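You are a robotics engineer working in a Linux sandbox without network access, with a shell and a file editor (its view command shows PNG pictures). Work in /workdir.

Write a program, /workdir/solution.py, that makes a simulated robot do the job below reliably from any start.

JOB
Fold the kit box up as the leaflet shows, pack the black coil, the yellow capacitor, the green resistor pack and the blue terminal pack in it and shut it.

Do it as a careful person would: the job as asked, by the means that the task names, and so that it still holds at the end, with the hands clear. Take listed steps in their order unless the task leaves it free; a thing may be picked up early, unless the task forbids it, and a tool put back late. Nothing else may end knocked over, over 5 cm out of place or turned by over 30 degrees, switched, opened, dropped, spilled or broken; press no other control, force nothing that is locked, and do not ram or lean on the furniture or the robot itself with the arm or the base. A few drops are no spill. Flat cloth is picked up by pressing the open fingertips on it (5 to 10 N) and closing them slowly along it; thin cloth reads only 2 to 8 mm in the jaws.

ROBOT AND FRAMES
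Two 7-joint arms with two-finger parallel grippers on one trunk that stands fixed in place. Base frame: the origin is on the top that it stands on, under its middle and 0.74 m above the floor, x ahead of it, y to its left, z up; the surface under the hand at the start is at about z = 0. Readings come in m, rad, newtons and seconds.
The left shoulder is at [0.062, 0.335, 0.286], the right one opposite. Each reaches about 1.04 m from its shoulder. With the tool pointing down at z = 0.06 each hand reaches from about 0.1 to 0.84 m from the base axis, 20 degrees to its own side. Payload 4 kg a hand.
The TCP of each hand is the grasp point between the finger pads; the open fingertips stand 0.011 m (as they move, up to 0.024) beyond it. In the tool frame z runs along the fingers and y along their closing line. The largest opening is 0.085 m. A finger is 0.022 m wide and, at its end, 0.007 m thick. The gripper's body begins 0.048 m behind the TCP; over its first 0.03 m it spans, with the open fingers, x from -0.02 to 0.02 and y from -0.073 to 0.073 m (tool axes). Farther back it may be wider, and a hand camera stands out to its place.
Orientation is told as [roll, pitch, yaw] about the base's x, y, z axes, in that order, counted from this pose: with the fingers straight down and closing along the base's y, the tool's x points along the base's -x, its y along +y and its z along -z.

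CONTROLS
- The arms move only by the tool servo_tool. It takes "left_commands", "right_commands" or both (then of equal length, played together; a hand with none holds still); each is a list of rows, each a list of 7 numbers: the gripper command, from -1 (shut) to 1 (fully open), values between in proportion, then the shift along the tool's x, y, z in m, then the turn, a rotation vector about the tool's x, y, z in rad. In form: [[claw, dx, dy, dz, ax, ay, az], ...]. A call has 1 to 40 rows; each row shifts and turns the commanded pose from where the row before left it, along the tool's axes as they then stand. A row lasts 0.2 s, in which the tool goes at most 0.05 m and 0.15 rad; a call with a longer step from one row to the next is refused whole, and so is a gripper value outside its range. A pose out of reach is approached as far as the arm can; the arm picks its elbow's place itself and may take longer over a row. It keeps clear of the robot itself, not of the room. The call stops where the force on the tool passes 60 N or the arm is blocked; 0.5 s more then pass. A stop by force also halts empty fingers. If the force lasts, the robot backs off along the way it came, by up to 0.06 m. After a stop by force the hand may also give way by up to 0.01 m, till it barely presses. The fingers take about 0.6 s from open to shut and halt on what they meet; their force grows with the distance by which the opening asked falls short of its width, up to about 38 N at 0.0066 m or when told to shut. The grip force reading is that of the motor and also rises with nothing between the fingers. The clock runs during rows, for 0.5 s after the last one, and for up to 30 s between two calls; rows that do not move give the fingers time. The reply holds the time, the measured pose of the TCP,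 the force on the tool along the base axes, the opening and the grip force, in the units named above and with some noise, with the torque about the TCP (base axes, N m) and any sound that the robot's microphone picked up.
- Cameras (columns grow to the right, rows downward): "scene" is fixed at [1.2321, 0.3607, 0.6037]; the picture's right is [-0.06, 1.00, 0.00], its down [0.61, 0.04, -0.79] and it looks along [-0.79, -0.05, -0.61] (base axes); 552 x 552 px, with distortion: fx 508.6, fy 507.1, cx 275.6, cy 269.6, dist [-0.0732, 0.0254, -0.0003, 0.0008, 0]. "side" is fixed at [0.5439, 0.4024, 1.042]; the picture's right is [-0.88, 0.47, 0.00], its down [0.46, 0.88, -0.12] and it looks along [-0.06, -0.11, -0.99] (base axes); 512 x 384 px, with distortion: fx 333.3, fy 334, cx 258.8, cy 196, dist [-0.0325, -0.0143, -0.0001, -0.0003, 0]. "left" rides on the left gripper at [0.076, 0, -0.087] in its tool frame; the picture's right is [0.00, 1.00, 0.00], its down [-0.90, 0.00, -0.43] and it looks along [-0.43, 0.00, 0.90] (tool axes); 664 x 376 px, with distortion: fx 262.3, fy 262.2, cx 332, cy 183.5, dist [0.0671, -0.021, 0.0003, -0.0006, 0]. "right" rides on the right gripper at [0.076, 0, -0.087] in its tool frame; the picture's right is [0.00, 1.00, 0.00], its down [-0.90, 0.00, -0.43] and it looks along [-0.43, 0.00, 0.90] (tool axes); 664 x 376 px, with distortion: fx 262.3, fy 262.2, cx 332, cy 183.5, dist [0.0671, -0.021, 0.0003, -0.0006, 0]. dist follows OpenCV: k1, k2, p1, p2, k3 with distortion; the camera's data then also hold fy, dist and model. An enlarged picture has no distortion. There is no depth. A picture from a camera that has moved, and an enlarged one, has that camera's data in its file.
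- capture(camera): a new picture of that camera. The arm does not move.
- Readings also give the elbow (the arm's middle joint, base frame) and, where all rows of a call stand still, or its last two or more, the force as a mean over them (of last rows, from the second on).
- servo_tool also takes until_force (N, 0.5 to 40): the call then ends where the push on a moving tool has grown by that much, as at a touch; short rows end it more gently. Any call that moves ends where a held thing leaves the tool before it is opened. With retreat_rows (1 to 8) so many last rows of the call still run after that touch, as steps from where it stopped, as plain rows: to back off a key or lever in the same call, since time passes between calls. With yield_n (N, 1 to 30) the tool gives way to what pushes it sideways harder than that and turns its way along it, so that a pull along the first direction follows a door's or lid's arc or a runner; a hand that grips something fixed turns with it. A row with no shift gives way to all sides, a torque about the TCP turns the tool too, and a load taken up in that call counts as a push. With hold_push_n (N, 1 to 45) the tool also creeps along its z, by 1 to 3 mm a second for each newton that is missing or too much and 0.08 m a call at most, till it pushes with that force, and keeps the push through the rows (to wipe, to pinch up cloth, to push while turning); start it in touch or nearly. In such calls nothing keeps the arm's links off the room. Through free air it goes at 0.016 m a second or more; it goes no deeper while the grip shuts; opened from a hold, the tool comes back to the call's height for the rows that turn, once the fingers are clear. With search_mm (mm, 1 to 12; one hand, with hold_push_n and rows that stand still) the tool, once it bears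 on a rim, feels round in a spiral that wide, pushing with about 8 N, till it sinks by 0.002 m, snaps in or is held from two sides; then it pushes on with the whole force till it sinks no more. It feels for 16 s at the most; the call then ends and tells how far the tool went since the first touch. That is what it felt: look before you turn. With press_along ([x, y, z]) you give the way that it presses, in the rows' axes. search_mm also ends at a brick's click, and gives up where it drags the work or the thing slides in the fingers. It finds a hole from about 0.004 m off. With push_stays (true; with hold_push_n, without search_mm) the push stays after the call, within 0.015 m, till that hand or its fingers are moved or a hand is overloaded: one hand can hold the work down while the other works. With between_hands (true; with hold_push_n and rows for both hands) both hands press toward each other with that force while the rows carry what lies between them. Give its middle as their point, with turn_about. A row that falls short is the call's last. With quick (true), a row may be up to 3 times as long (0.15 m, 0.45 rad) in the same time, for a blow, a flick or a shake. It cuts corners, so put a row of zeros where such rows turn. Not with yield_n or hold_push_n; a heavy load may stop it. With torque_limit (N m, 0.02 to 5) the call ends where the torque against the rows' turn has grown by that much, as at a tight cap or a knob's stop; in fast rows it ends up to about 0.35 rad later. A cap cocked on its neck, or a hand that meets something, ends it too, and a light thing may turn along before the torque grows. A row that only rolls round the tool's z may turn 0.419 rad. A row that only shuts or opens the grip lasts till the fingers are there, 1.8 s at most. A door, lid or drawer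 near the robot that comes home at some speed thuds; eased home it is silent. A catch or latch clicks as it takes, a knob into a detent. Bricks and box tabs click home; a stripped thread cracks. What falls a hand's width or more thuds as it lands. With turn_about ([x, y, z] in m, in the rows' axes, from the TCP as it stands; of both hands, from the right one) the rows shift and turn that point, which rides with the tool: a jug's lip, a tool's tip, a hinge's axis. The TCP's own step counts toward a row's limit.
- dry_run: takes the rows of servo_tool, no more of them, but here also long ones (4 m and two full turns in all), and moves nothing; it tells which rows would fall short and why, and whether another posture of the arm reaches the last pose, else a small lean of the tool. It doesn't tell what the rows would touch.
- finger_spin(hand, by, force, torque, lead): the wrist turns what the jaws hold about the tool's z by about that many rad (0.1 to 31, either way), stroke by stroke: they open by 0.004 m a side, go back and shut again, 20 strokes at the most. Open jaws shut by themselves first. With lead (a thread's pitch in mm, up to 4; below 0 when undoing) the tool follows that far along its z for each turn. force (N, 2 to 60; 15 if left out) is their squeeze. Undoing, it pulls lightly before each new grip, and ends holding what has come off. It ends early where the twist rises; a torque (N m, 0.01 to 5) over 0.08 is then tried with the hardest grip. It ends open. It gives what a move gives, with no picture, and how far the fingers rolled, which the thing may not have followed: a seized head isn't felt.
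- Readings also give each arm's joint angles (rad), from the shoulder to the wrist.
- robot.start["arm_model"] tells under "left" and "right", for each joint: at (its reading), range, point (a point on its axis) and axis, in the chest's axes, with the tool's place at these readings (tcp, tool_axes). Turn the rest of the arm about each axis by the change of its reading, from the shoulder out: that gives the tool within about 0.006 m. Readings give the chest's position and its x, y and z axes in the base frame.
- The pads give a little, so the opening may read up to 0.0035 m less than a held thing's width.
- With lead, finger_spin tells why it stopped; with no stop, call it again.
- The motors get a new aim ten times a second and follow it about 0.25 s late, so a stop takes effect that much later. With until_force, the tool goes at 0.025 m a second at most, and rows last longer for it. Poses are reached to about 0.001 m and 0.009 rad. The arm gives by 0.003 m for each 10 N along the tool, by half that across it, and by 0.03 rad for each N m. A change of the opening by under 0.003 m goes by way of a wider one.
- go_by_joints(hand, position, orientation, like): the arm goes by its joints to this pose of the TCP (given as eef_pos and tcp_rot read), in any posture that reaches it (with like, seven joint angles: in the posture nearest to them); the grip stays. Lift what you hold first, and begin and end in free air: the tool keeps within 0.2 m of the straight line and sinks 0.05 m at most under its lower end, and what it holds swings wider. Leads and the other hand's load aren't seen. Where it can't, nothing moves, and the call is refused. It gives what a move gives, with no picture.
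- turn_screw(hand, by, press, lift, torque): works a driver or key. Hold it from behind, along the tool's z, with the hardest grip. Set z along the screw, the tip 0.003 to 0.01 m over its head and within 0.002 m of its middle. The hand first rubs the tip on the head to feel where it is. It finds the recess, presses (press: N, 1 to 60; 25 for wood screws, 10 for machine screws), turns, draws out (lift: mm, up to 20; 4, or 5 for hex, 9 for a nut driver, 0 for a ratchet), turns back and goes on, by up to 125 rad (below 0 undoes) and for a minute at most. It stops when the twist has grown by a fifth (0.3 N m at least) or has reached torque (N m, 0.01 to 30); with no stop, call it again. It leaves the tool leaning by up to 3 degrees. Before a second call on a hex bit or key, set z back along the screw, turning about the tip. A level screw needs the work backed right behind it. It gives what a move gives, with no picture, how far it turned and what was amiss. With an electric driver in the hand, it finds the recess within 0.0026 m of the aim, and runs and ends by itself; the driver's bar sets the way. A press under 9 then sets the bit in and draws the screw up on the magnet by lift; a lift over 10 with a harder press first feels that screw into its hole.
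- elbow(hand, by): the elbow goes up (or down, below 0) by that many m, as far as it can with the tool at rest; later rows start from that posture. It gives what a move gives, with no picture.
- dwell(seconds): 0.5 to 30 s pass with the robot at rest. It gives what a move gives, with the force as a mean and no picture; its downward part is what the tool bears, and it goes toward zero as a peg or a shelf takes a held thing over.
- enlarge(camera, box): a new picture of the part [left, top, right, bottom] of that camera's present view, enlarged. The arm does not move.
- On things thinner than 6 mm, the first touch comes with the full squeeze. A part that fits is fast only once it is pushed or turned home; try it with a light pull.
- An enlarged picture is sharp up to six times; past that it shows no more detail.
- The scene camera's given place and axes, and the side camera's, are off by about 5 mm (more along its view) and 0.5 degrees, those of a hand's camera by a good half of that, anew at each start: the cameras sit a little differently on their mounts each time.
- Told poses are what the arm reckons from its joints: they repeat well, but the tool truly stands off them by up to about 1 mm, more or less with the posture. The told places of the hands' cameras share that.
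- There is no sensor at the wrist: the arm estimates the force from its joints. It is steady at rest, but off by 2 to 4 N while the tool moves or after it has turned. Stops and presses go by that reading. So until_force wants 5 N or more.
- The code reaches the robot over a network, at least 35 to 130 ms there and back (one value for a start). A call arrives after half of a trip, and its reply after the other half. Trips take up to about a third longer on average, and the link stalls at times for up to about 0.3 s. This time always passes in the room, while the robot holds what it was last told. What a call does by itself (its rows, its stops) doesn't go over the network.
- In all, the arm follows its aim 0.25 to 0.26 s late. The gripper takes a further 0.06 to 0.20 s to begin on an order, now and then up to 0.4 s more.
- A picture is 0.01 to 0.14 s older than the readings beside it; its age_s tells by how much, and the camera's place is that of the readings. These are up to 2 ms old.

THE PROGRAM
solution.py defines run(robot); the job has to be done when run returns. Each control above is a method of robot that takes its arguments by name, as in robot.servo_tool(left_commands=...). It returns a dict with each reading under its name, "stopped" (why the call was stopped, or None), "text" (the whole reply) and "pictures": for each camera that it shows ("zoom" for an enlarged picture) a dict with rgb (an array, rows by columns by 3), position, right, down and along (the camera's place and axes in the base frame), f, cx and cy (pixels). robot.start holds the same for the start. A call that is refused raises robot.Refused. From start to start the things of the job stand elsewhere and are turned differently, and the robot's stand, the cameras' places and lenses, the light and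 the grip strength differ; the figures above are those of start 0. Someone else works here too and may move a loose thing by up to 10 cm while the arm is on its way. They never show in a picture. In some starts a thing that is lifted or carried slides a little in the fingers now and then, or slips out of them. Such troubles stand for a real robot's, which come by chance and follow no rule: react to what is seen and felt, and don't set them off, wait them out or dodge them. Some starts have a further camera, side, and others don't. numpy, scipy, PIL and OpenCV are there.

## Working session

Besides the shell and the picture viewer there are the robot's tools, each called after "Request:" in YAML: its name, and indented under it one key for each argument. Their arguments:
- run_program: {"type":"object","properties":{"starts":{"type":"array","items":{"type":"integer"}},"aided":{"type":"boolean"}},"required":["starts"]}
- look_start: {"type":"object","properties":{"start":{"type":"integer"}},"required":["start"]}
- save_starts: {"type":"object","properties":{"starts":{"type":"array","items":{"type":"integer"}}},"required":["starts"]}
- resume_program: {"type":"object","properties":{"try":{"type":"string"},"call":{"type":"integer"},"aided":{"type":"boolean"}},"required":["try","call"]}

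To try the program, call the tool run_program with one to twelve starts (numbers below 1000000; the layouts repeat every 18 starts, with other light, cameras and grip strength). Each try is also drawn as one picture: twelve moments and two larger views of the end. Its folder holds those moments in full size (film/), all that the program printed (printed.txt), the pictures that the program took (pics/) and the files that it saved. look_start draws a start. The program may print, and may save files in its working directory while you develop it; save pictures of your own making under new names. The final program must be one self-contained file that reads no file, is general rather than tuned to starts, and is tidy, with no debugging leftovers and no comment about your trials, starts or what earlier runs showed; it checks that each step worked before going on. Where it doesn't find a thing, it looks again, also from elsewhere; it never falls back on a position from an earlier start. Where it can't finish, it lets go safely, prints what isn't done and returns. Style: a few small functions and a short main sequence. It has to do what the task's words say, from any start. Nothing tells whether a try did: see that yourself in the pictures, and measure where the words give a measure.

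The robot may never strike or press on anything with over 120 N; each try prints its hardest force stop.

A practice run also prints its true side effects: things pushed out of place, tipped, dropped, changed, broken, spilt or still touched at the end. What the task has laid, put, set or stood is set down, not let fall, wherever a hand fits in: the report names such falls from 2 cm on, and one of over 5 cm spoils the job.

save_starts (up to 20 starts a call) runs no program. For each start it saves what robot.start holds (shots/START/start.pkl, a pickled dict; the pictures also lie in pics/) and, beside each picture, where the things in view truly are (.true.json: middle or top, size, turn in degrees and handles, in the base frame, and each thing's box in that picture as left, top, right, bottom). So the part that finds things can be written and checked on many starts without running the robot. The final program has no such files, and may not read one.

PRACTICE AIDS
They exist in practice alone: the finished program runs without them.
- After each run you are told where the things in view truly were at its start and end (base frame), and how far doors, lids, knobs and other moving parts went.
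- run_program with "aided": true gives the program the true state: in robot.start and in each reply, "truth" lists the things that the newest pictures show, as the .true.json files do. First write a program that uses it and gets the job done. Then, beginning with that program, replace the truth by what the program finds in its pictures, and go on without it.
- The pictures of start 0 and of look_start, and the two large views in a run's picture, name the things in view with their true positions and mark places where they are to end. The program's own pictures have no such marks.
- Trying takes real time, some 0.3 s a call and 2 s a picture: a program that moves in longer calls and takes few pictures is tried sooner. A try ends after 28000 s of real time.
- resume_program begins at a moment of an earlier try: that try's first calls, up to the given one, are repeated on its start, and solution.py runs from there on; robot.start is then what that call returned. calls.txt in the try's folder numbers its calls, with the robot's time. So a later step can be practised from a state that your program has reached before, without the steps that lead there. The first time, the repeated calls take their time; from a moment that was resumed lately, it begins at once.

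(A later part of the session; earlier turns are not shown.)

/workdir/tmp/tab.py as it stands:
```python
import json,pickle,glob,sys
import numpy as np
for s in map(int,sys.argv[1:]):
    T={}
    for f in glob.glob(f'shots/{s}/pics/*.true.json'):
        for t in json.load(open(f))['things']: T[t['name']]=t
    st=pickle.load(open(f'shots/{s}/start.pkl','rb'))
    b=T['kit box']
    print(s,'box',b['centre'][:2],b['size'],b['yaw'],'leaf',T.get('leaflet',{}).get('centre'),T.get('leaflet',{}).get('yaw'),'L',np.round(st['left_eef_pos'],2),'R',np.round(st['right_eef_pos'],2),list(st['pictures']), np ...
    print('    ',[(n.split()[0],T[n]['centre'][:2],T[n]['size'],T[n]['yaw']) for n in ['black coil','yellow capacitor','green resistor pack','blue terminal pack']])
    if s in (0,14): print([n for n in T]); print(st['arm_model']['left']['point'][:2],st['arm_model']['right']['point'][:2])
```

View /workdir/tmp/a.png

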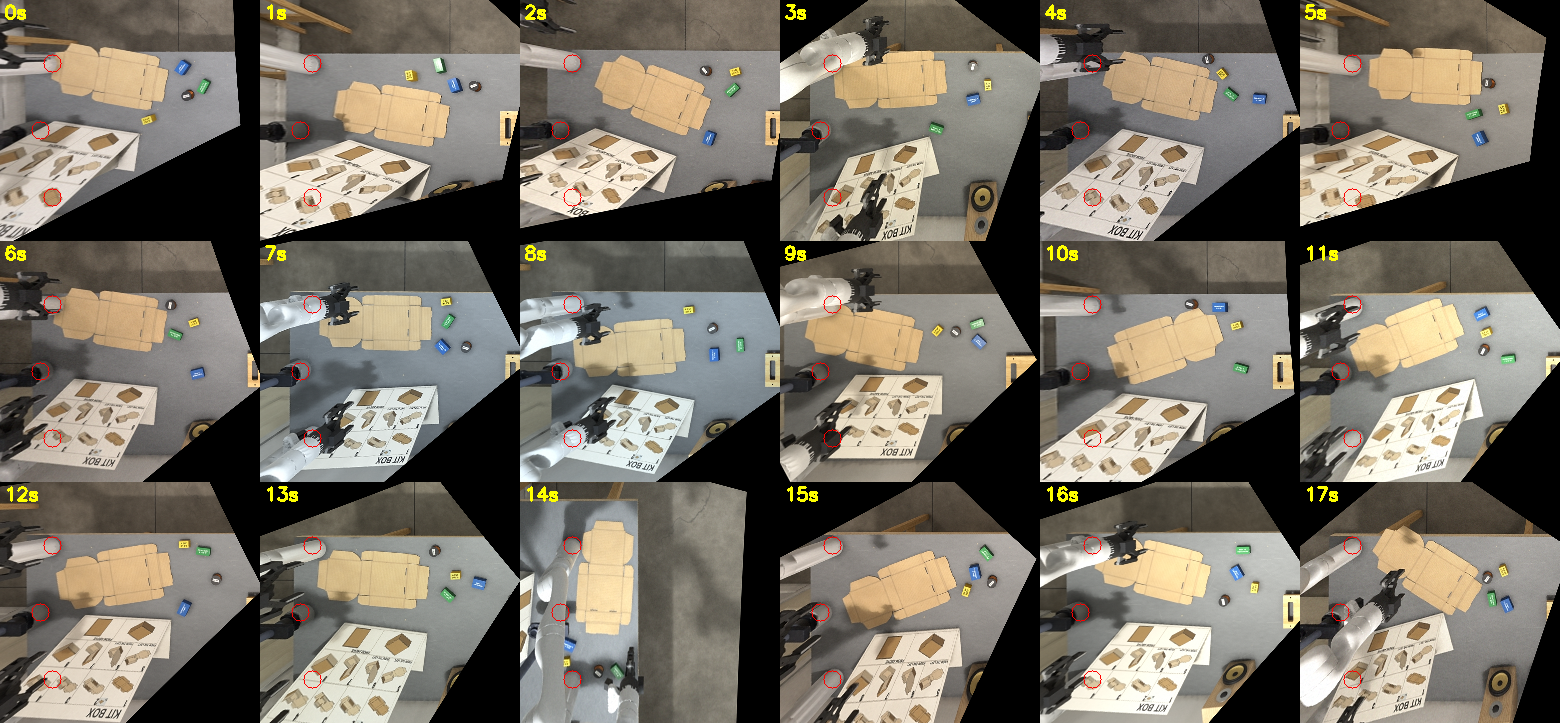

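```bash
cd /workdir; python3 dev/vis.py 2 640 shots/14/pics/*scene.png shots/14/pics/*side.png; python3 tmp/tab.py $(seq 0 17) | cut -c1-260
```

```text
0 box [0.441, 0.256] [0.173, 0.183, 0.003] 79.0 leaf [0.285, -0.081, 0.133] 171.0 L [0.49 0.4  0.23] R [ 0.37 -0.04  0.33] ['scene', 'right', 'left', 'side'] [1.23 0.36 0.6 ]
     [('black', [0.754, 0.173], [0.048, 0.048, 0.021], 13.0), ('yellow', [0.563, 0.056], [0.046, 0.032, 0.021], 18.0), ('green', [0.832, 0.217], [0.066, 0.036, 0.018], -118.0), ('blue', [0.732, 0.311], [0.062, 0.044, 0.021], -125.0)]
['kit box', 'black coil', 'kit box inside', 'yellow capacitor', 'green resistor pack', 'blue terminal pack', 'kit box right side', 'kit box right front ear', 'leaflet', 'kit box right back ear', 'kit box front wall', 'kit box wall top', 'kit box back wall', 'k
[[0.06, 0.33, -0.1283], [0.0618, 0.3351, 0.0]] [[0.06, -0.33, -0.1283], [0.0633, -0.3342, 0.0]]
1 box [0.549, 0.078] [0.173, 0.183, 0.003] 81.0 leaf [0.438, -0.198, 0.133] 162.0 L [0.48 0.44 0.33] R [ 0.38 -0.02  0.28] ['scene', 'right', 'left', 'side'] [1.31 0.04 0.59]
     [('black', [0.891, 0.221], [0.048, 0.048, 0.021], 21.0), ('yellow', [0.579, 0.272], [0.046, 0.032, 0.021], 99.0), ('green', [0.716, 0.324], [0.066, 0.036, 0.018], -76.0), ('blue', [0.793, 0.225], [0.062, 0.044, 0.021], -70.0)]
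2 box [0.536, 0.144] [0.173, 0.183, 0.003] 69.0 leaf [0.354, -0.155, 0.133] 161.0 L [0.47 0.42 0.29] R [ 0.37 -0.05  0.3 ] ['scene', 'right', 'left', 'side'] [1.26 0.16 0.83]
     [('black', [0.73, 0.288], [0.048, 0.048, 0.021], -51.0), ('yellow', [0.875, 0.283], [0.046, 0.032, 0.021], -164.0), ('green', [0.86, 0.196], [0.066, 0.036, 0.018], 43.0), ('blue', [0.75, -0.039], [0.062, 0.044, 0.021], -109.0)]
3 box [0.424, 0.256] [0.173, 0.183, 0.003] 94.0 leaf [0.366, -0.174, 0.133] -165.0 L [0.49 0.52 0.27] R [ 0.46 -0.04  0.24] ['scene', 'right', 'left', 'side'] [0.85 0.63 0.87]
     [('black', [0.76, 0.326], [0.048, 0.048, 0.021], 74.0), ('yellow', [0.835, 0.236], [0.046, 0.032, 0.021], 94.0), ('green', [0.581, 0.018], [0.066, 0.036, 0.018], 162.0), ('blue', [0.763, 0.163], [0.062, 0.044, 0.021], 13.0)]
4 box [0.482, 0.212] [0.173, 0.183, 0.003] 77.0 leaf [0.403, -0.131, 0.133] 167.0 L [0.52 0.43 0.26] R [ 0.38 -0.01  0.34] ['scene', 'right', 'left', 'side'] [1.18 0.46 0.79]
     [('black', [0.652, 0.359], [0.048, 0.048, 0.021], 101.0), ('yellow', [0.724, 0.289], [0.046, 0.032, 0.021], -51.0), ('green', [0.765, 0.186], [0.066, 0.036, 0.018], 142.0), ('blue', [0.908, 0.165], [0.062, 0.044, 0.021], -5.0)]
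5 box [0.507, 0.277] [0.173, 0.183, 0.003] 87.0 leaf [0.362, -0.141, 0.133] 162.0 L [0.49 0.36 0.26] R [ 0.37 -0.04  0.33] ['scene', 'right', 'left', 'side'] [1.28 0.12 0.59]
     [('black', [0.75, 0.239], [0.048, 0.048, 0.021], -98.0), ('yellow', [0.824, 0.111], [0.046, 0.032, 0.021], 104.0), ('green', [0.676, 0.087], [0.066, 0.036, 0.018], 18.0), ('blue', [0.706, -0.032], [0.062, 0.044, 0.021], -65.0)]
6 box [0.419, 0.249] [0.173, 0.183, 0.003] 81.0 leaf [0.359, -0.157, 0.133] 174.0 L [0.4  0.38 0.29] R [0.38 0.01 0.32] ['scene', 'right', 'left', 'side'] [1.02 0.37 0.85]
     [('black', [0.651, 0.328], [0.048, 0.048, 0.021], -100.0), ('yellow', [0.767, 0.242], [0.046, 0.032, 0.021], -162.0), ('green', [0.672, 0.182], [0.066, 0.036, 0.018], -23.0), ('blue', [0.783, -0.011], [0.062, 0.044, 0.021], -166.0)]
7 box [0.452, 0.237] [0.173, 0.183, 0.003] 89.0 leaf [0.478, -0.181, 0.133] -177.0 L [0.49 0.4  0.26] R [ 0.46 -0.05  0.24] ['scene', 'right', 'left', 'side'] [1.22 0.57 1.1 ]
     [('black', [0.83, 0.121], [0.048, 0.048, 0.021], 162.0), ('yellow', [0.731, 0.347], [0.046, 0.032, 0.021], -172.0), ('green', [0.74, 0.248], [0.066, 0.036, 0.018], 57.0), ('blue', [0.712, 0.123], [0.062, 0.044, 0.021], -46.0)]
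8 box [0.416, 0.11] [0.173, 0.183, 0.003] 95.0 leaf [0.444, -0.209, 0.133] 170.0 L [0.45 0.3  0.27] R [ 0.46 -0.07  0.24] ['scene', 'right', 'left', 'side'] [1.26 0.5  1.19]
     [('black', [0.761, 0.21], [0.048, 0.048, 0.021], -153.0), ('yellow', [0.644, 0.302], [0.046, 0.032, 0.021], 7.0), ('green', [0.899, 0.128], [0.066, 0.036, 0.018], 92.0), ('blue', [0.77, 0.08], [0.062, 0.044, 0.021], 93.0)]
9 box [0.309, 0.172] [0.173, 0.183, 0.003] 78.0 leaf [0.403, -0.103, 0.133] 179.0 L [0.46 0.42 0.23] R [ 0.38 -0.02  0.26] ['scene', 'right', 'left', 'side'] [0.95 0.44 0.89]
     [('black', [0.683, 0.205], [0.048, 0.048, 0.021], 141.0), ('yellow', [0.596, 0.213], [0.046, 0.032, 0.021], 49.0), ('green', [0.788, 0.245], [0.066, 0.036, 0.018], 19.0), ('blue', [0.797, 0.158], [0.062, 0.044, 0.021], 137.0)]
10 box [0.361, 0.112] [0.173, 0.183, 0.003] -72.0 leaf [0.419, -0.223, 0.133] 173.0 L [0.37 0.28 0.32] R [ 0.37 -0.05  0.31] ['scene', 'right', 'left', 'side'] [1.24 0.29 0.69]
     [('black', [0.572, 0.338], [0.048, 0.048, 0.021], 161.0), ('yellow', [0.795, 0.232], [0.046, 0.032, 0.021], -164.0), ('green', [0.812, 0.023], [0.066, 0.036, 0.018], 164.0), ('blue', [0.712, 0.323], [0.062, 0.044, 0.021], 0.0)]
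11 box [0.401, 0.199] [0.173, 0.183, 0.003] 111.0 leaf [0.481, -0.17, 0.133] -167.0 L [0.44 0.4  0.34] R [ 0.38 -0.02  0.32] ['scene', 'right', 'left', 'side'] [1.26 0.72 1.06]
     [('black', [0.717, 0.117], [0.048, 0.048, 0.021], 64.0), ('yellow', [0.731, 0.205], [0.046, 0.032, 0.021], 20.0), ('green', [0.837, 0.072], [0.066, 0.036, 0.018], 6.0), ('blue', [0.708, 0.296], [0.062, 0.044, 0.021], -154.0)]
12 box [0.454, 0.191] [0.173, 0.183, 0.003] 99.0 leaf [0.438, -0.114, 0.133] 176.0 L [0.47 0.42 0.33] R [ 0.38 -0.01  0.26] ['scene', 'right', 'left', 'side'] [1.15 0.55 0.81]
     [('black', [0.88, 0.17], [0.048, 0.048, 0.021], -13.0), ('yellow', [0.726, 0.343], [0.046, 0.032, 0.021], -178.0), ('green', [0.817, 0.308], [0.066, 0.036, 0.018], -8.0), ('blue', [0.723, 0.031], [0.062, 0.044, 0.021], 65.0)]
13 box [0.428, 0.177] [0.173, 0.183, 0.003] 86.0 leaf [0.405, -0.159, 0.133] 173.0 L [0.42 0.35 0.32] R [ 0.38 -0.01  0.32] ['scene', 'right', 'left', 'side'] [1.09 0.6  0.77]
     [('black', [0.666, 0.323], [0.048, 0.048, 0.021], -84.0), ('yellow', [0.771, 0.206], [0.046, 0.032, 0.021], -178.0), ('green', [0.731, 0.107], [0.066, 0.036, 0.018], -41.0), ('blue', [0.886, 0.166], [0.062, 0.044, 0.021], 166.0)]
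14 box [0.225, 0.102] [0.173, 0.183, 0.003] -4.0 leaf None None L [ 0.38 -0.01  0.25] R [ 0.42 -0.55  0.29] ['scene', 'right', 'left', 'side'] [0.47 1.11 1.49]
     [('black', [0.195, -0.278], [0.048, 0.048, 0.021], 140.0), ('yellow', [0.032, -0.225], [0.046, 0.032, 0.021], -175.0), ('green', [0.287, -0.277], [0.066, 0.036, 0.018], -53.0), ('blue', [0.049, -0.144], [0.062, 0.044, 0.021], -24.0)]
['kit box', 'black coil', 'kit box inside', 'yellow capacitor', 'green resistor pack', 'blue terminal pack', 'kit box right front ear', 'kit box right side', 'kit box front wall', 'kit box wall top', 'kit box inner wall', 'kit box right back ear', 'kit box bac
[[0.06, 0.33, -0.1283], [0.0642, 0.3333, 0.0]] [[0.06, -0.33, -0.1283], [0.0592, -0.3353, 0.0]]
15 box [0.463, 0.136] [0.173, 0.183, 0.003] 111.0 leaf [0.487, -0.188, 0.133] -176.0 L [0.46 0.3  0.33] R [ 0.46 -0.06  0.24] ['scene', 'right', 'left', 'side'] [1.05 0.71 0.72]
     [('black', [0.857, 0.16], [0.048, 0.048, 0.021], -135.0), ('yellow', [0.732, 0.119], [0.046, 0.032, 0.021], 72.0), ('green', [0.829, 0.3], [0.066, 0.036, 0.018], 130.0), ('blue', [0.773, 0.207], [0.062, 0.044, 0.021], -76.0)]
16 box [0.447, 0.194] [0.173, 0.183, 0.003] 76.0 leaf [0.445, -0.163, 0.133] 176.0 L [0.55 0.43 0.25] R [ 0.38 -0.02  0.3 ] ['scene', 'right', 'left', 'side'] [1.29 0.63 1.04]
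     [('black', [0.731, 0.055], [0.048, 0.048, 0.021], 102.0), ('yellow', [0.883, 0.121], [0.046, 0.032, 0.021], -98.0), ('green', [0.825, 0.307], [0.066, 0.036, 0.018], -178.0), ('blue', [0.794, 0.195], [0.062, 0.044, 0.021], 120.0)]
17 box [0.5, 0.187] [0.173, 0.183, 0.003] 58.0 leaf [0.34, -0.135, 0.133] -164.0 L [0.48 0.34 0.28] R [ 0.37 -0.08  0.33] ['scene', 'right', 'left', 'side'] [0.99 0.89 1.1 ]
     [('black', [0.738, 0.192], [0.048, 0.048, 0.021], -125.0), ('yellow', [0.818, 0.229], [0.046, 0.032, 0.021], -68.0), ('green', [0.761, 0.088], [0.066, 0.036, 0.018], -79.0), ('blue', [0.835, 0.062], [0.062, 0.044, 0.021], 114.0)]
```

View /workdir/tmp/a.png

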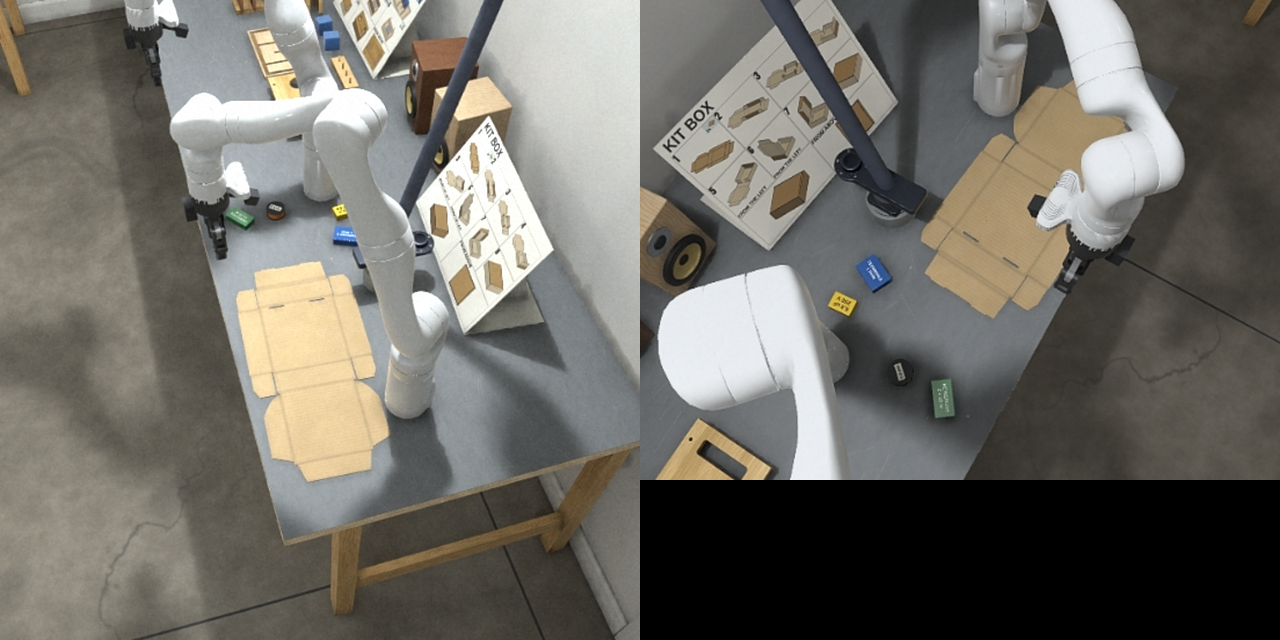

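```bash
cd /workdir && ls && ls dev keep tmp | head -150 && cat dev/base.py
```

```text
__pycache__
dev
keep
pics
runs
shots
solution.py
start0
tmp
dev:
base.py
e1.py
e2.py
e3.py
e4.py
e5.py
last.sh
mk.sh
rec.py
s25.py
s68.py
vis.py
wrap.py

keep:
base.py
e1.py
e2.py
e3.py
e4.py
e5.py
rec.py
s25.py
s68.py
vis.py
wrap.py

tmp:
a.png
scenes0.png
scenes1.png
scenes2.png
tab.py
top.py
import numpy as np, json, pickle, re
from scipy.spatial.transform import Rotation as Rot
np.set_printoptions(precision=4, suppress=True, linewidth=200)
R0 = np.diag([-1.0, 1, -1])
def A(*a): return np.array(a, float)
def unit(v): return np.asarray(v, float) / np.linalg.norm(v)
def rot(axis, deg): return Rot.from_rotvec(unit(axis) * np.radians(deg)).as_matrix()
X, Y, Z = np.eye(3)
class Rig:
    locked = False
    def __init__(s, robot):
        s.robot = robot; s.r = robot.start; s.cmd = {}; s.op = {}; s.T = {}
        for h in ('left', 'right'):
            s.cmd[h] = s.pose(h); s.op[h] = min(0.085, s.r[h + '_opening'])
        s.note(s.r)
    def note(s, r):
        if 'left_eef_pos' in r: s.r = r
        s.now = {t['name'].replace('kit box ', ''): t for t in r.get('truth', [])}
        s.T.update(s.now)
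        return r
    def pose(s, h):
        return np.array(s.r[h + '_eef_pos']), Rot.from_euler('xyz', s.r[h + '_tcp_rot']).as_matrix() @ R0
    def dense(s, h, way, step, turn):
        p, R = s.cmd[h]; op = s.op[h]; out = []
        for w in way:
            q, Q = w[0], w[1]; o = w[2] if len(w) > 2 else op
            rv = Rot.from_matrix(R.T @ Q).as_rotvec()
            n = int(max(1, np.ceil(np.linalg.norm(q - p) / step), np.ceil(np.linalg.norm(rv) / turn)))
            out += [(p + (q - p) * i / n, R @ Rot.from_rotvec(rv * i / n).as_matrix(), o) for i in range(1, n + 1)]
            p, R, op = q, Q, o
        return out
    def row(s, h, q, Q, op):
        p, R = s.cmd[h]; s.cmd[h] = (q, Q); s.op[h] = op
        return [float(np.clip(op / 0.0425 - 1, -1, 1)), *map(float, R.T @ (q - p)), *map(float, Rot.from_matrix(R.T @ Q).as_rotvec())]
    def go(s, step=0.04, turn=0.14, left=None, right=None, **kw):
        ways = {h: s.dense(h, w or [s.cmd[h]], step, turn) for h, w in (('left', left), ('right', right)) if w or not kw}
        n = max(map(len, ways.values()))
        for w in ways.values(): w += w[-1:] * (n - len(w))
        for i in range(0, n, 40):
            r = s.note(s.robot.servo_tool(**{h + '_commands': [s.row(h, *x) for x in w[i:i + 40]] for h, w in ways.items()}, **kw))
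            for k in r:
                if k not in s.robot.start and 'mean' not in k and 'allow' not in k and 'stopped' not in k and 'still pressing' not in k: print('   NOTE', k, r[k])
            if r['stopped'] or 'out of reach' in r['text']:
                print('   stopped:', str(r['stopped'])[:150])
                for h in ways: s.cmd[h] = s.pose(h)
                if 'held thing' in str(r['stopped']):
                    k = min(n - 1, i + int(re.search(r'row (\d+)', r['stopped']).group(1)) - 1)
                    return s.go(step, turn, **{h: w[k:] for h, w in ways.items()}, **kw)
                break
        return r
    def mv(s, h, way, **kw): return s.go(**{h: way}, **kw)
    def show(s, h, tag=''):
        p, R = s.pose(h); q, Q = s.cmd[h]
        o = 'left' if h == 'right' else 'right'
        print(tag, h[0], 'z %.1f' % (p[2] * 1000), 'err', np.round((p - q) * 1000, 1), 'F', np.round(s.r.get(h + '_mean force', s.r[h + '_contact_force']), 1), 'Fo', np.round(s.r.get(o + '_mean force', s.r[o + '_contact_force'])), 'op %.1f' % (s.r[h + '_opening'] * 1000), s.ang())
    def box(s):
        b = s.T['kit box']; c = A(*b['centre'][:2], 0)
        k = [t for n, t in s.now.items() if n in ('left side', 'right side', 'front wall', 'back wall')]
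        ref = {'left side': -90, 'right side': 90, 'front wall': 0, 'back wall': 180}
        zs = sum(complex(*(np.array(t['pivot'][:2]) - c[:2])) * np.exp(-1j * np.radians(ref[t['name'][8:]])) for t in k) + 0.1 * np.exp(1j * np.radians(b['yaw'] - 90))
        return c, rot(Z, np.degrees(np.angle(zs)))
    def ang(s):
        b = s.now.get('kit box')
        return '' if not b else '| %d,%d,%d y%d t%d ' % (*np.round(np.array(b['centre']) * 1000), b['yaw'], b['tilt']) + ' '.join(''.join(w[0] for w in n.split()).upper() + '=%d' % round(t['now']) for n, t in sorted(s.now.items()) if abs(t.get('now', 0)) > 0.6 and not (s.locked and ('front' in n or 'side' in n or 'top' in n or 'inner' in n)) and (s.locked or 'back ear' not in n))
    def fk(s, h, q):
        m = s.robot.start['arm_model'][h]; R = np.eye(3); t = A(*s.robot.start['chest position']); pts = []; axs = []
        for a, p, d in zip(np.array(m['axis']), np.array(m['point']), q - np.array(m['at'])):
            pts.append(R @ p + t); axs.append(R @ a); J = Rot.from_rotvec(unit(a) * d).as_matrix()
            t = t + R @ (p - J @ p); R = R @ J
        return R @ m['tcp'] + t, R @ np.array(m['tool_axes']).T, np.array(pts), np.array(axs)
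    def ik(s, h, p, R):
        sg = -1 if h == 'left' else 1; w = p - R[:, 2] * 0.31
        az = np.arctan2(w[1] + sg * 0.33, w[0] - 0.06)
        q = A(sg * az, 0.5, 0, 1.5, 0, 1.14, 0)
        P, Q, pts, axs = s.fk(h, q); x = Q.T @ R[:, 0]; q[6] = np.arctan2(x[1], x[0]) * np.sign(axs[6] @ Q[:, 2])
        for i in range(60):
            P, Q, pts, axs = s.fk(h, q); e = np.r_[p - P, Rot.from_matrix(R @ Q.T).as_rotvec()]
            J = np.r_[np.cross(axs, P - pts).T, axs.T]; J[:, 2] = 0
            d = J.T @ np.linalg.solve(J @ J.T + 1e-4 * np.eye(6), e); q += d * min(1, 0.3 / max(abs(d).max(), 1e-9))
            if abs(e).max() < 1e-4: break
        return (q + np.pi) % (2 * np.pi) - np.pi
    def joints(s, h, p, R):
        q = s.ik(h, p, R)
        r = s.note(s.robot.go_by_joints(hand=h, position=list(map(float, p)), orientation=list(map(float, Rot.from_matrix(R @ R0).as_euler('xyz'))), like=list(map(float, q))))
        s.cmd[h] = (p, R)
        if r['stopped']: print('   stopped', r['stopped']); s.cmd[h] = s.pose(h)
        print('  joints', h, r[h + '_joint angles'])
    def zoom(s, P, w, cam='scene'):
        sc = s.robot.start['pictures'][cam]
        d = P - sc['position']; z = d @ sc['along']; x = sc['cx'] + sc['f'] * (d @ sc['right']) / z; y = sc['cy'] + sc['f'] * (d @ sc['down']) / z; w = w * sc['f'] / z
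        return s.note(s.robot.enlarge(camera=cam, box=[float(max(0, x - w)), float(max(0, y - w)), float(min(sc['rgb'].shape[1], x + w)), float(min(sc['rgb'].shape[0], y + w))]))
def tip(op): return 0.0112 + np.sqrt(0.0575 ** 2 - (op / 2 - 0.0055) ** 2) - 0.044
def cs(a): return np.cos(np.radians(a)), np.sin(np.radians(a))
def ori(cam, toward=0, lean=0):
    return rot(np.cross(Z, A(*cs(toward), 0)), lean) @ rot(Z, cam + 180) @ R0
class Frame:
    def __init__(s, c, B): s.c, s.B = c, B
    def W(s, *p): return s.c + s.B @ A(*p)
    def at(s, p, R, op, finger=None, dx=0):
        y = 0 if finger is None else np.sign(R[:, 1] @ finger) * op / 2
        return s.c + s.B @ (np.array(p) - R @ A(dx, y, tip(op))), s.B @ R, op
HAND = {1: 'left', -1: 'right'}
```

```bash
cd /workdir && cat dev/s25.py
```

```text
def holdpose(F, sg, z, u=0, v=0.045, op=0.05):
    return F.at((u, sg * v, z), ori(sg * 90, sg * 90, 13), op, dx=0.008)
def down(F, sg, **kw): return [holdpose(F, sg, z, **kw) for z in (0.08, 0.04, 0.012, 0.007, 0.005, 0.002, -0.004, -0.012)]
def up(F, sg, **kw): return [holdpose(F, sg, z, op=0.06, **kw) for z in (0.0, 0.01, 0.08)]
def nail(F, deg, t=0, lean=0):
    """closed fingers, flat side toward the box; returns P(d, z)"""
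    n = A(*cs(deg), 0); R = ori(deg, deg, lean)
    return lambda d, z: F.at(n * d + np.cross(Z, n) * t + Z * z, R, 0, dx=-0.011)
def arc(P, hinge, r, angles): return [P(hinge + r * cs(a)[0], 0.0003 + r * cs(a)[1]) for a in angles]
def nailpos(g, F, h):
    p, R = g.pose(h); return F.B.T @ (p + R @ A(-0.011, 0, tip(0)) - F.c)
def hook(g, F, h, deg, t, hinge, edge):
    P = nail(F, deg, t); n = A(*cs(deg), 0); r = edge - hinge - 0.009
    g.mv(h, [P(edge + 0.008, z) for z in (0.06, 0.012, 0.003, 0.0, -0.0005)] + [P(edge + d, -0.0005) for d in (0.004, -0.001, -0.006, -0.006)])
    off = nailpos(g, F, h) @ n - edge; F.c = F.c + F.B @ n * off; g.show(h, 'edge %.1f' % (off * 1000))
    g.mv(h, arc(P, hinge, r, (-1, -1, 3, 8, 14, 21, 28, 36, 44, 52, 60))); g.show(h, 'lift')
    g.mv(h, arc(P, hinge, r + 0.012, (58,)) + [P(edge + 0.006, 0.055), P(edge + 0.008, 0.02), P(edge + 0.008, 0.003)]); g.show(h, 'rest')
def side(g, F, sg):
    h = HAND[sg]; P = nail(F, sg * 90)
    hook(g, F, h, sg * 90, 0, 0.0864, 0.1378)
    g.mv(h, arc(P, 0.0864, 0.046, (4,)) + arc(P, 0.0864, 0.040, (15, 30, 45, 60, 75, 90, 105, 120, 135)) + arc(P, 0.0864, 0.042, (148, 158, 160))); g.show(h, 'over')
    g.mv(h, arc(P, 0.0864, 0.042, (140, 120, 100, 80)) + [P(0.098, 0.08)]); g.show(h, 'rel')
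def ears(g, F, sg):
    h = HAND[sg]; R = ori(sg * 90)
    for end in (-1, 1):
        def E(a, r=0.038, z=0.019):
            c, s = cs(a); d = 0.0015 + 0.008 * abs(s) + 0.011 * abs(c)
            return F.at((end * (0.088 + r * c + d * s), sg * (0.0905 - r * s + d * c), z), R, 0)
        g.mv(h, [E(-45, z=0.085), E(-45, z=0.075), E(-45), E(-30)] + [E(a) for a in (0, 20, 40, 60, 80, 100, 120, 140, 155, 165, 168)]); g.show(h, 'ear')
        g.mv(h, [E(150), E(120), E(95), E(70), E(65, z=0.085)]); g.show(h, 'rel')
def wallgrip(F, z, op, v=0.0864): return F.at((-0.03, -v, z), ori(0), op)
def steps23(g, F):
    g.joints('left', *holdpose(F, 1, 0.2)[:2])
    over = lambda sg: nail(F, sg * 90)(0.146, 0.08)
    g.go(left=[over(1)], right=[F.at((0, -0.16, 0.3), ori(100), 0.05), F.at((0, -0.1, 0.2), ori(0), 0.05)] + down(F, -1))
    side(g, F, 1)
    g.go(right=up(F, -1) + [over(-1)], left=[holdpose(F, 1, 0.08, v=0.08)] * 3 + down(F, 1)); g.show('left')
    side(g, F, -1); ears(g, F, -1)
    g.mv('right', [wallgrip(F, 0.08, 0.04, 0.11), wallgrip(F, 0.07, 0.04, 0.096), wallgrip(F, 0.025, 0.04, 0.096), wallgrip(F, 0.025, 0.02)] + [wallgrip(F, 0.025, 0)] * 4); g.show('right', 'grip')
    g.go(left=up(F, 1) + [F.at((-0.1, 0.12, 0.085), ori(90), 0)], right=[wallgrip(F, 0.019, 0), wallgrip(F, 0.014, 0)]); g.show('right')
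    ears(g, F, 1)
    P = nail(F, 90, -0.04)
    g.mv('left', [P(0.115, 0.08), P(0.115, 0.035), P(0.1, 0.035), P(0.088, 0.035), P(0.088, 0.035), P(0.11, 0.04), P(0.11, 0.085)]); g.show('left', 'tap')
def step4(g, F):
    h = 'left'; P = nail(F, 0, -0.015)
    g.mv(h, [P(0.2055, 0.085)])
    hook(g, F, h, 0, -0.015, 0.146, 0.198)
    P = nail(F, 0, 0.04, 10); E = lambda u, z: P(u - 0.002, z - 0.011)
    g.mv(h, [P(0.21, 0.008), P(0.203, 0.006), P(0.196, 0.006)] + arc(E, 0.0913, 0.104, (12, 17, 24, 32, 42, 54, 66, 78, 90, 100))); g.show(h, 'up')
def step5(g, F):
    h = 'left'; P = nail(F, 0, 0.04, 10)
    g.mv(h, [P(*w) for w in ((0.08, 0.08), (0.087, 0.072), (0.085, 0.072), (0.079, 0.072), (0.071, 0.069), (0.066, 0.064), (0.063, 0.058))]); g.show(h, 'roll')
    for w in ((0.062, 0.052), (0.061, 0.047), (0.060, 0.043)):
        g.mv(h, [P(*w)] * 2); g.show(h, w)
    g.zoom(F.W(0.06, 0, 0.04), 0.13)
    h = 'right'
    Q = lambda u, z, op, l=0: F.at((u, -0.052, z), rot(Y, l) @ ori(-90, -90, 20), op, X)
    g.mv(h, [wallgrip(F, 0.024, 0)] + [wallgrip(F, 0.025, 0.042)] * 3 + [wallgrip(F, 0.085, 0.042, 0.09), F.at((0, -0.1, 0.09), ori(-90, -90, 20), 0.042), Q(0.098, 0.075, 0.042, 10), Q(0.097, 0.06, 0.042, 10)]); g.show(h, 'straddle')
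    g.mv(h, [Q(0.096, 0.046, 0.042, 10)] * 2); g.show(h, 'on')
    g.mv('left', [P(0.066, 0.06), P(0.07, 0.075), nail(F, 0, 0.11, 10)(0.075, 0.10)]); g.show(h, 'left off')
    Q = lambda u, z, op, l=0, k=0: F.at((u, -0.052, z), rot(Y, l) @ ori(-90, -90, k), op, X)
    g.mv(h, [Q(*w) for w in ((0.097, 0.042, 0.042, 10, 14), (0.099, 0.037, 0.04, 6, 8), (0.099, 0.031, 0.036, 2, 2), (0.098, 0.026, 0.034), (0.097, 0.022, 0.032), (0.096, 0.017, 0.031), (0.095, 0.012, 0.030), (0.095, 0.006, 0.029))]); g.show(h, 'deep')
    C = lambda u, z, op: F.at((u, -0.052, z), ori(-90), op)
    g.mv(h, [C(0.083, 0.006, 0.02)] * 2 + [C(0.086, 0.006, 0.012)] * 2 + [C(0.088, 0.006, 0)] * 4); g.show(h, 'squeeze')
    g.mv(h, [C(0.088, 0.007, 0.03)] * 3 + [C(0.088, 0.066, 0.03)] + [C(0.087, 0.066, 0.0)] * 3 + [C(0.087, 0.055, 0), C(0.086, 0.046, 0), C(0.084, 0.037, 0), C(0.084, 0.037, 0)]); g.show(h, 'press')
    g.mv(h, [C(0.087, 0.055, 0), C(0.088, 0.07, 0.0)]); g.show(h, 'up')
```

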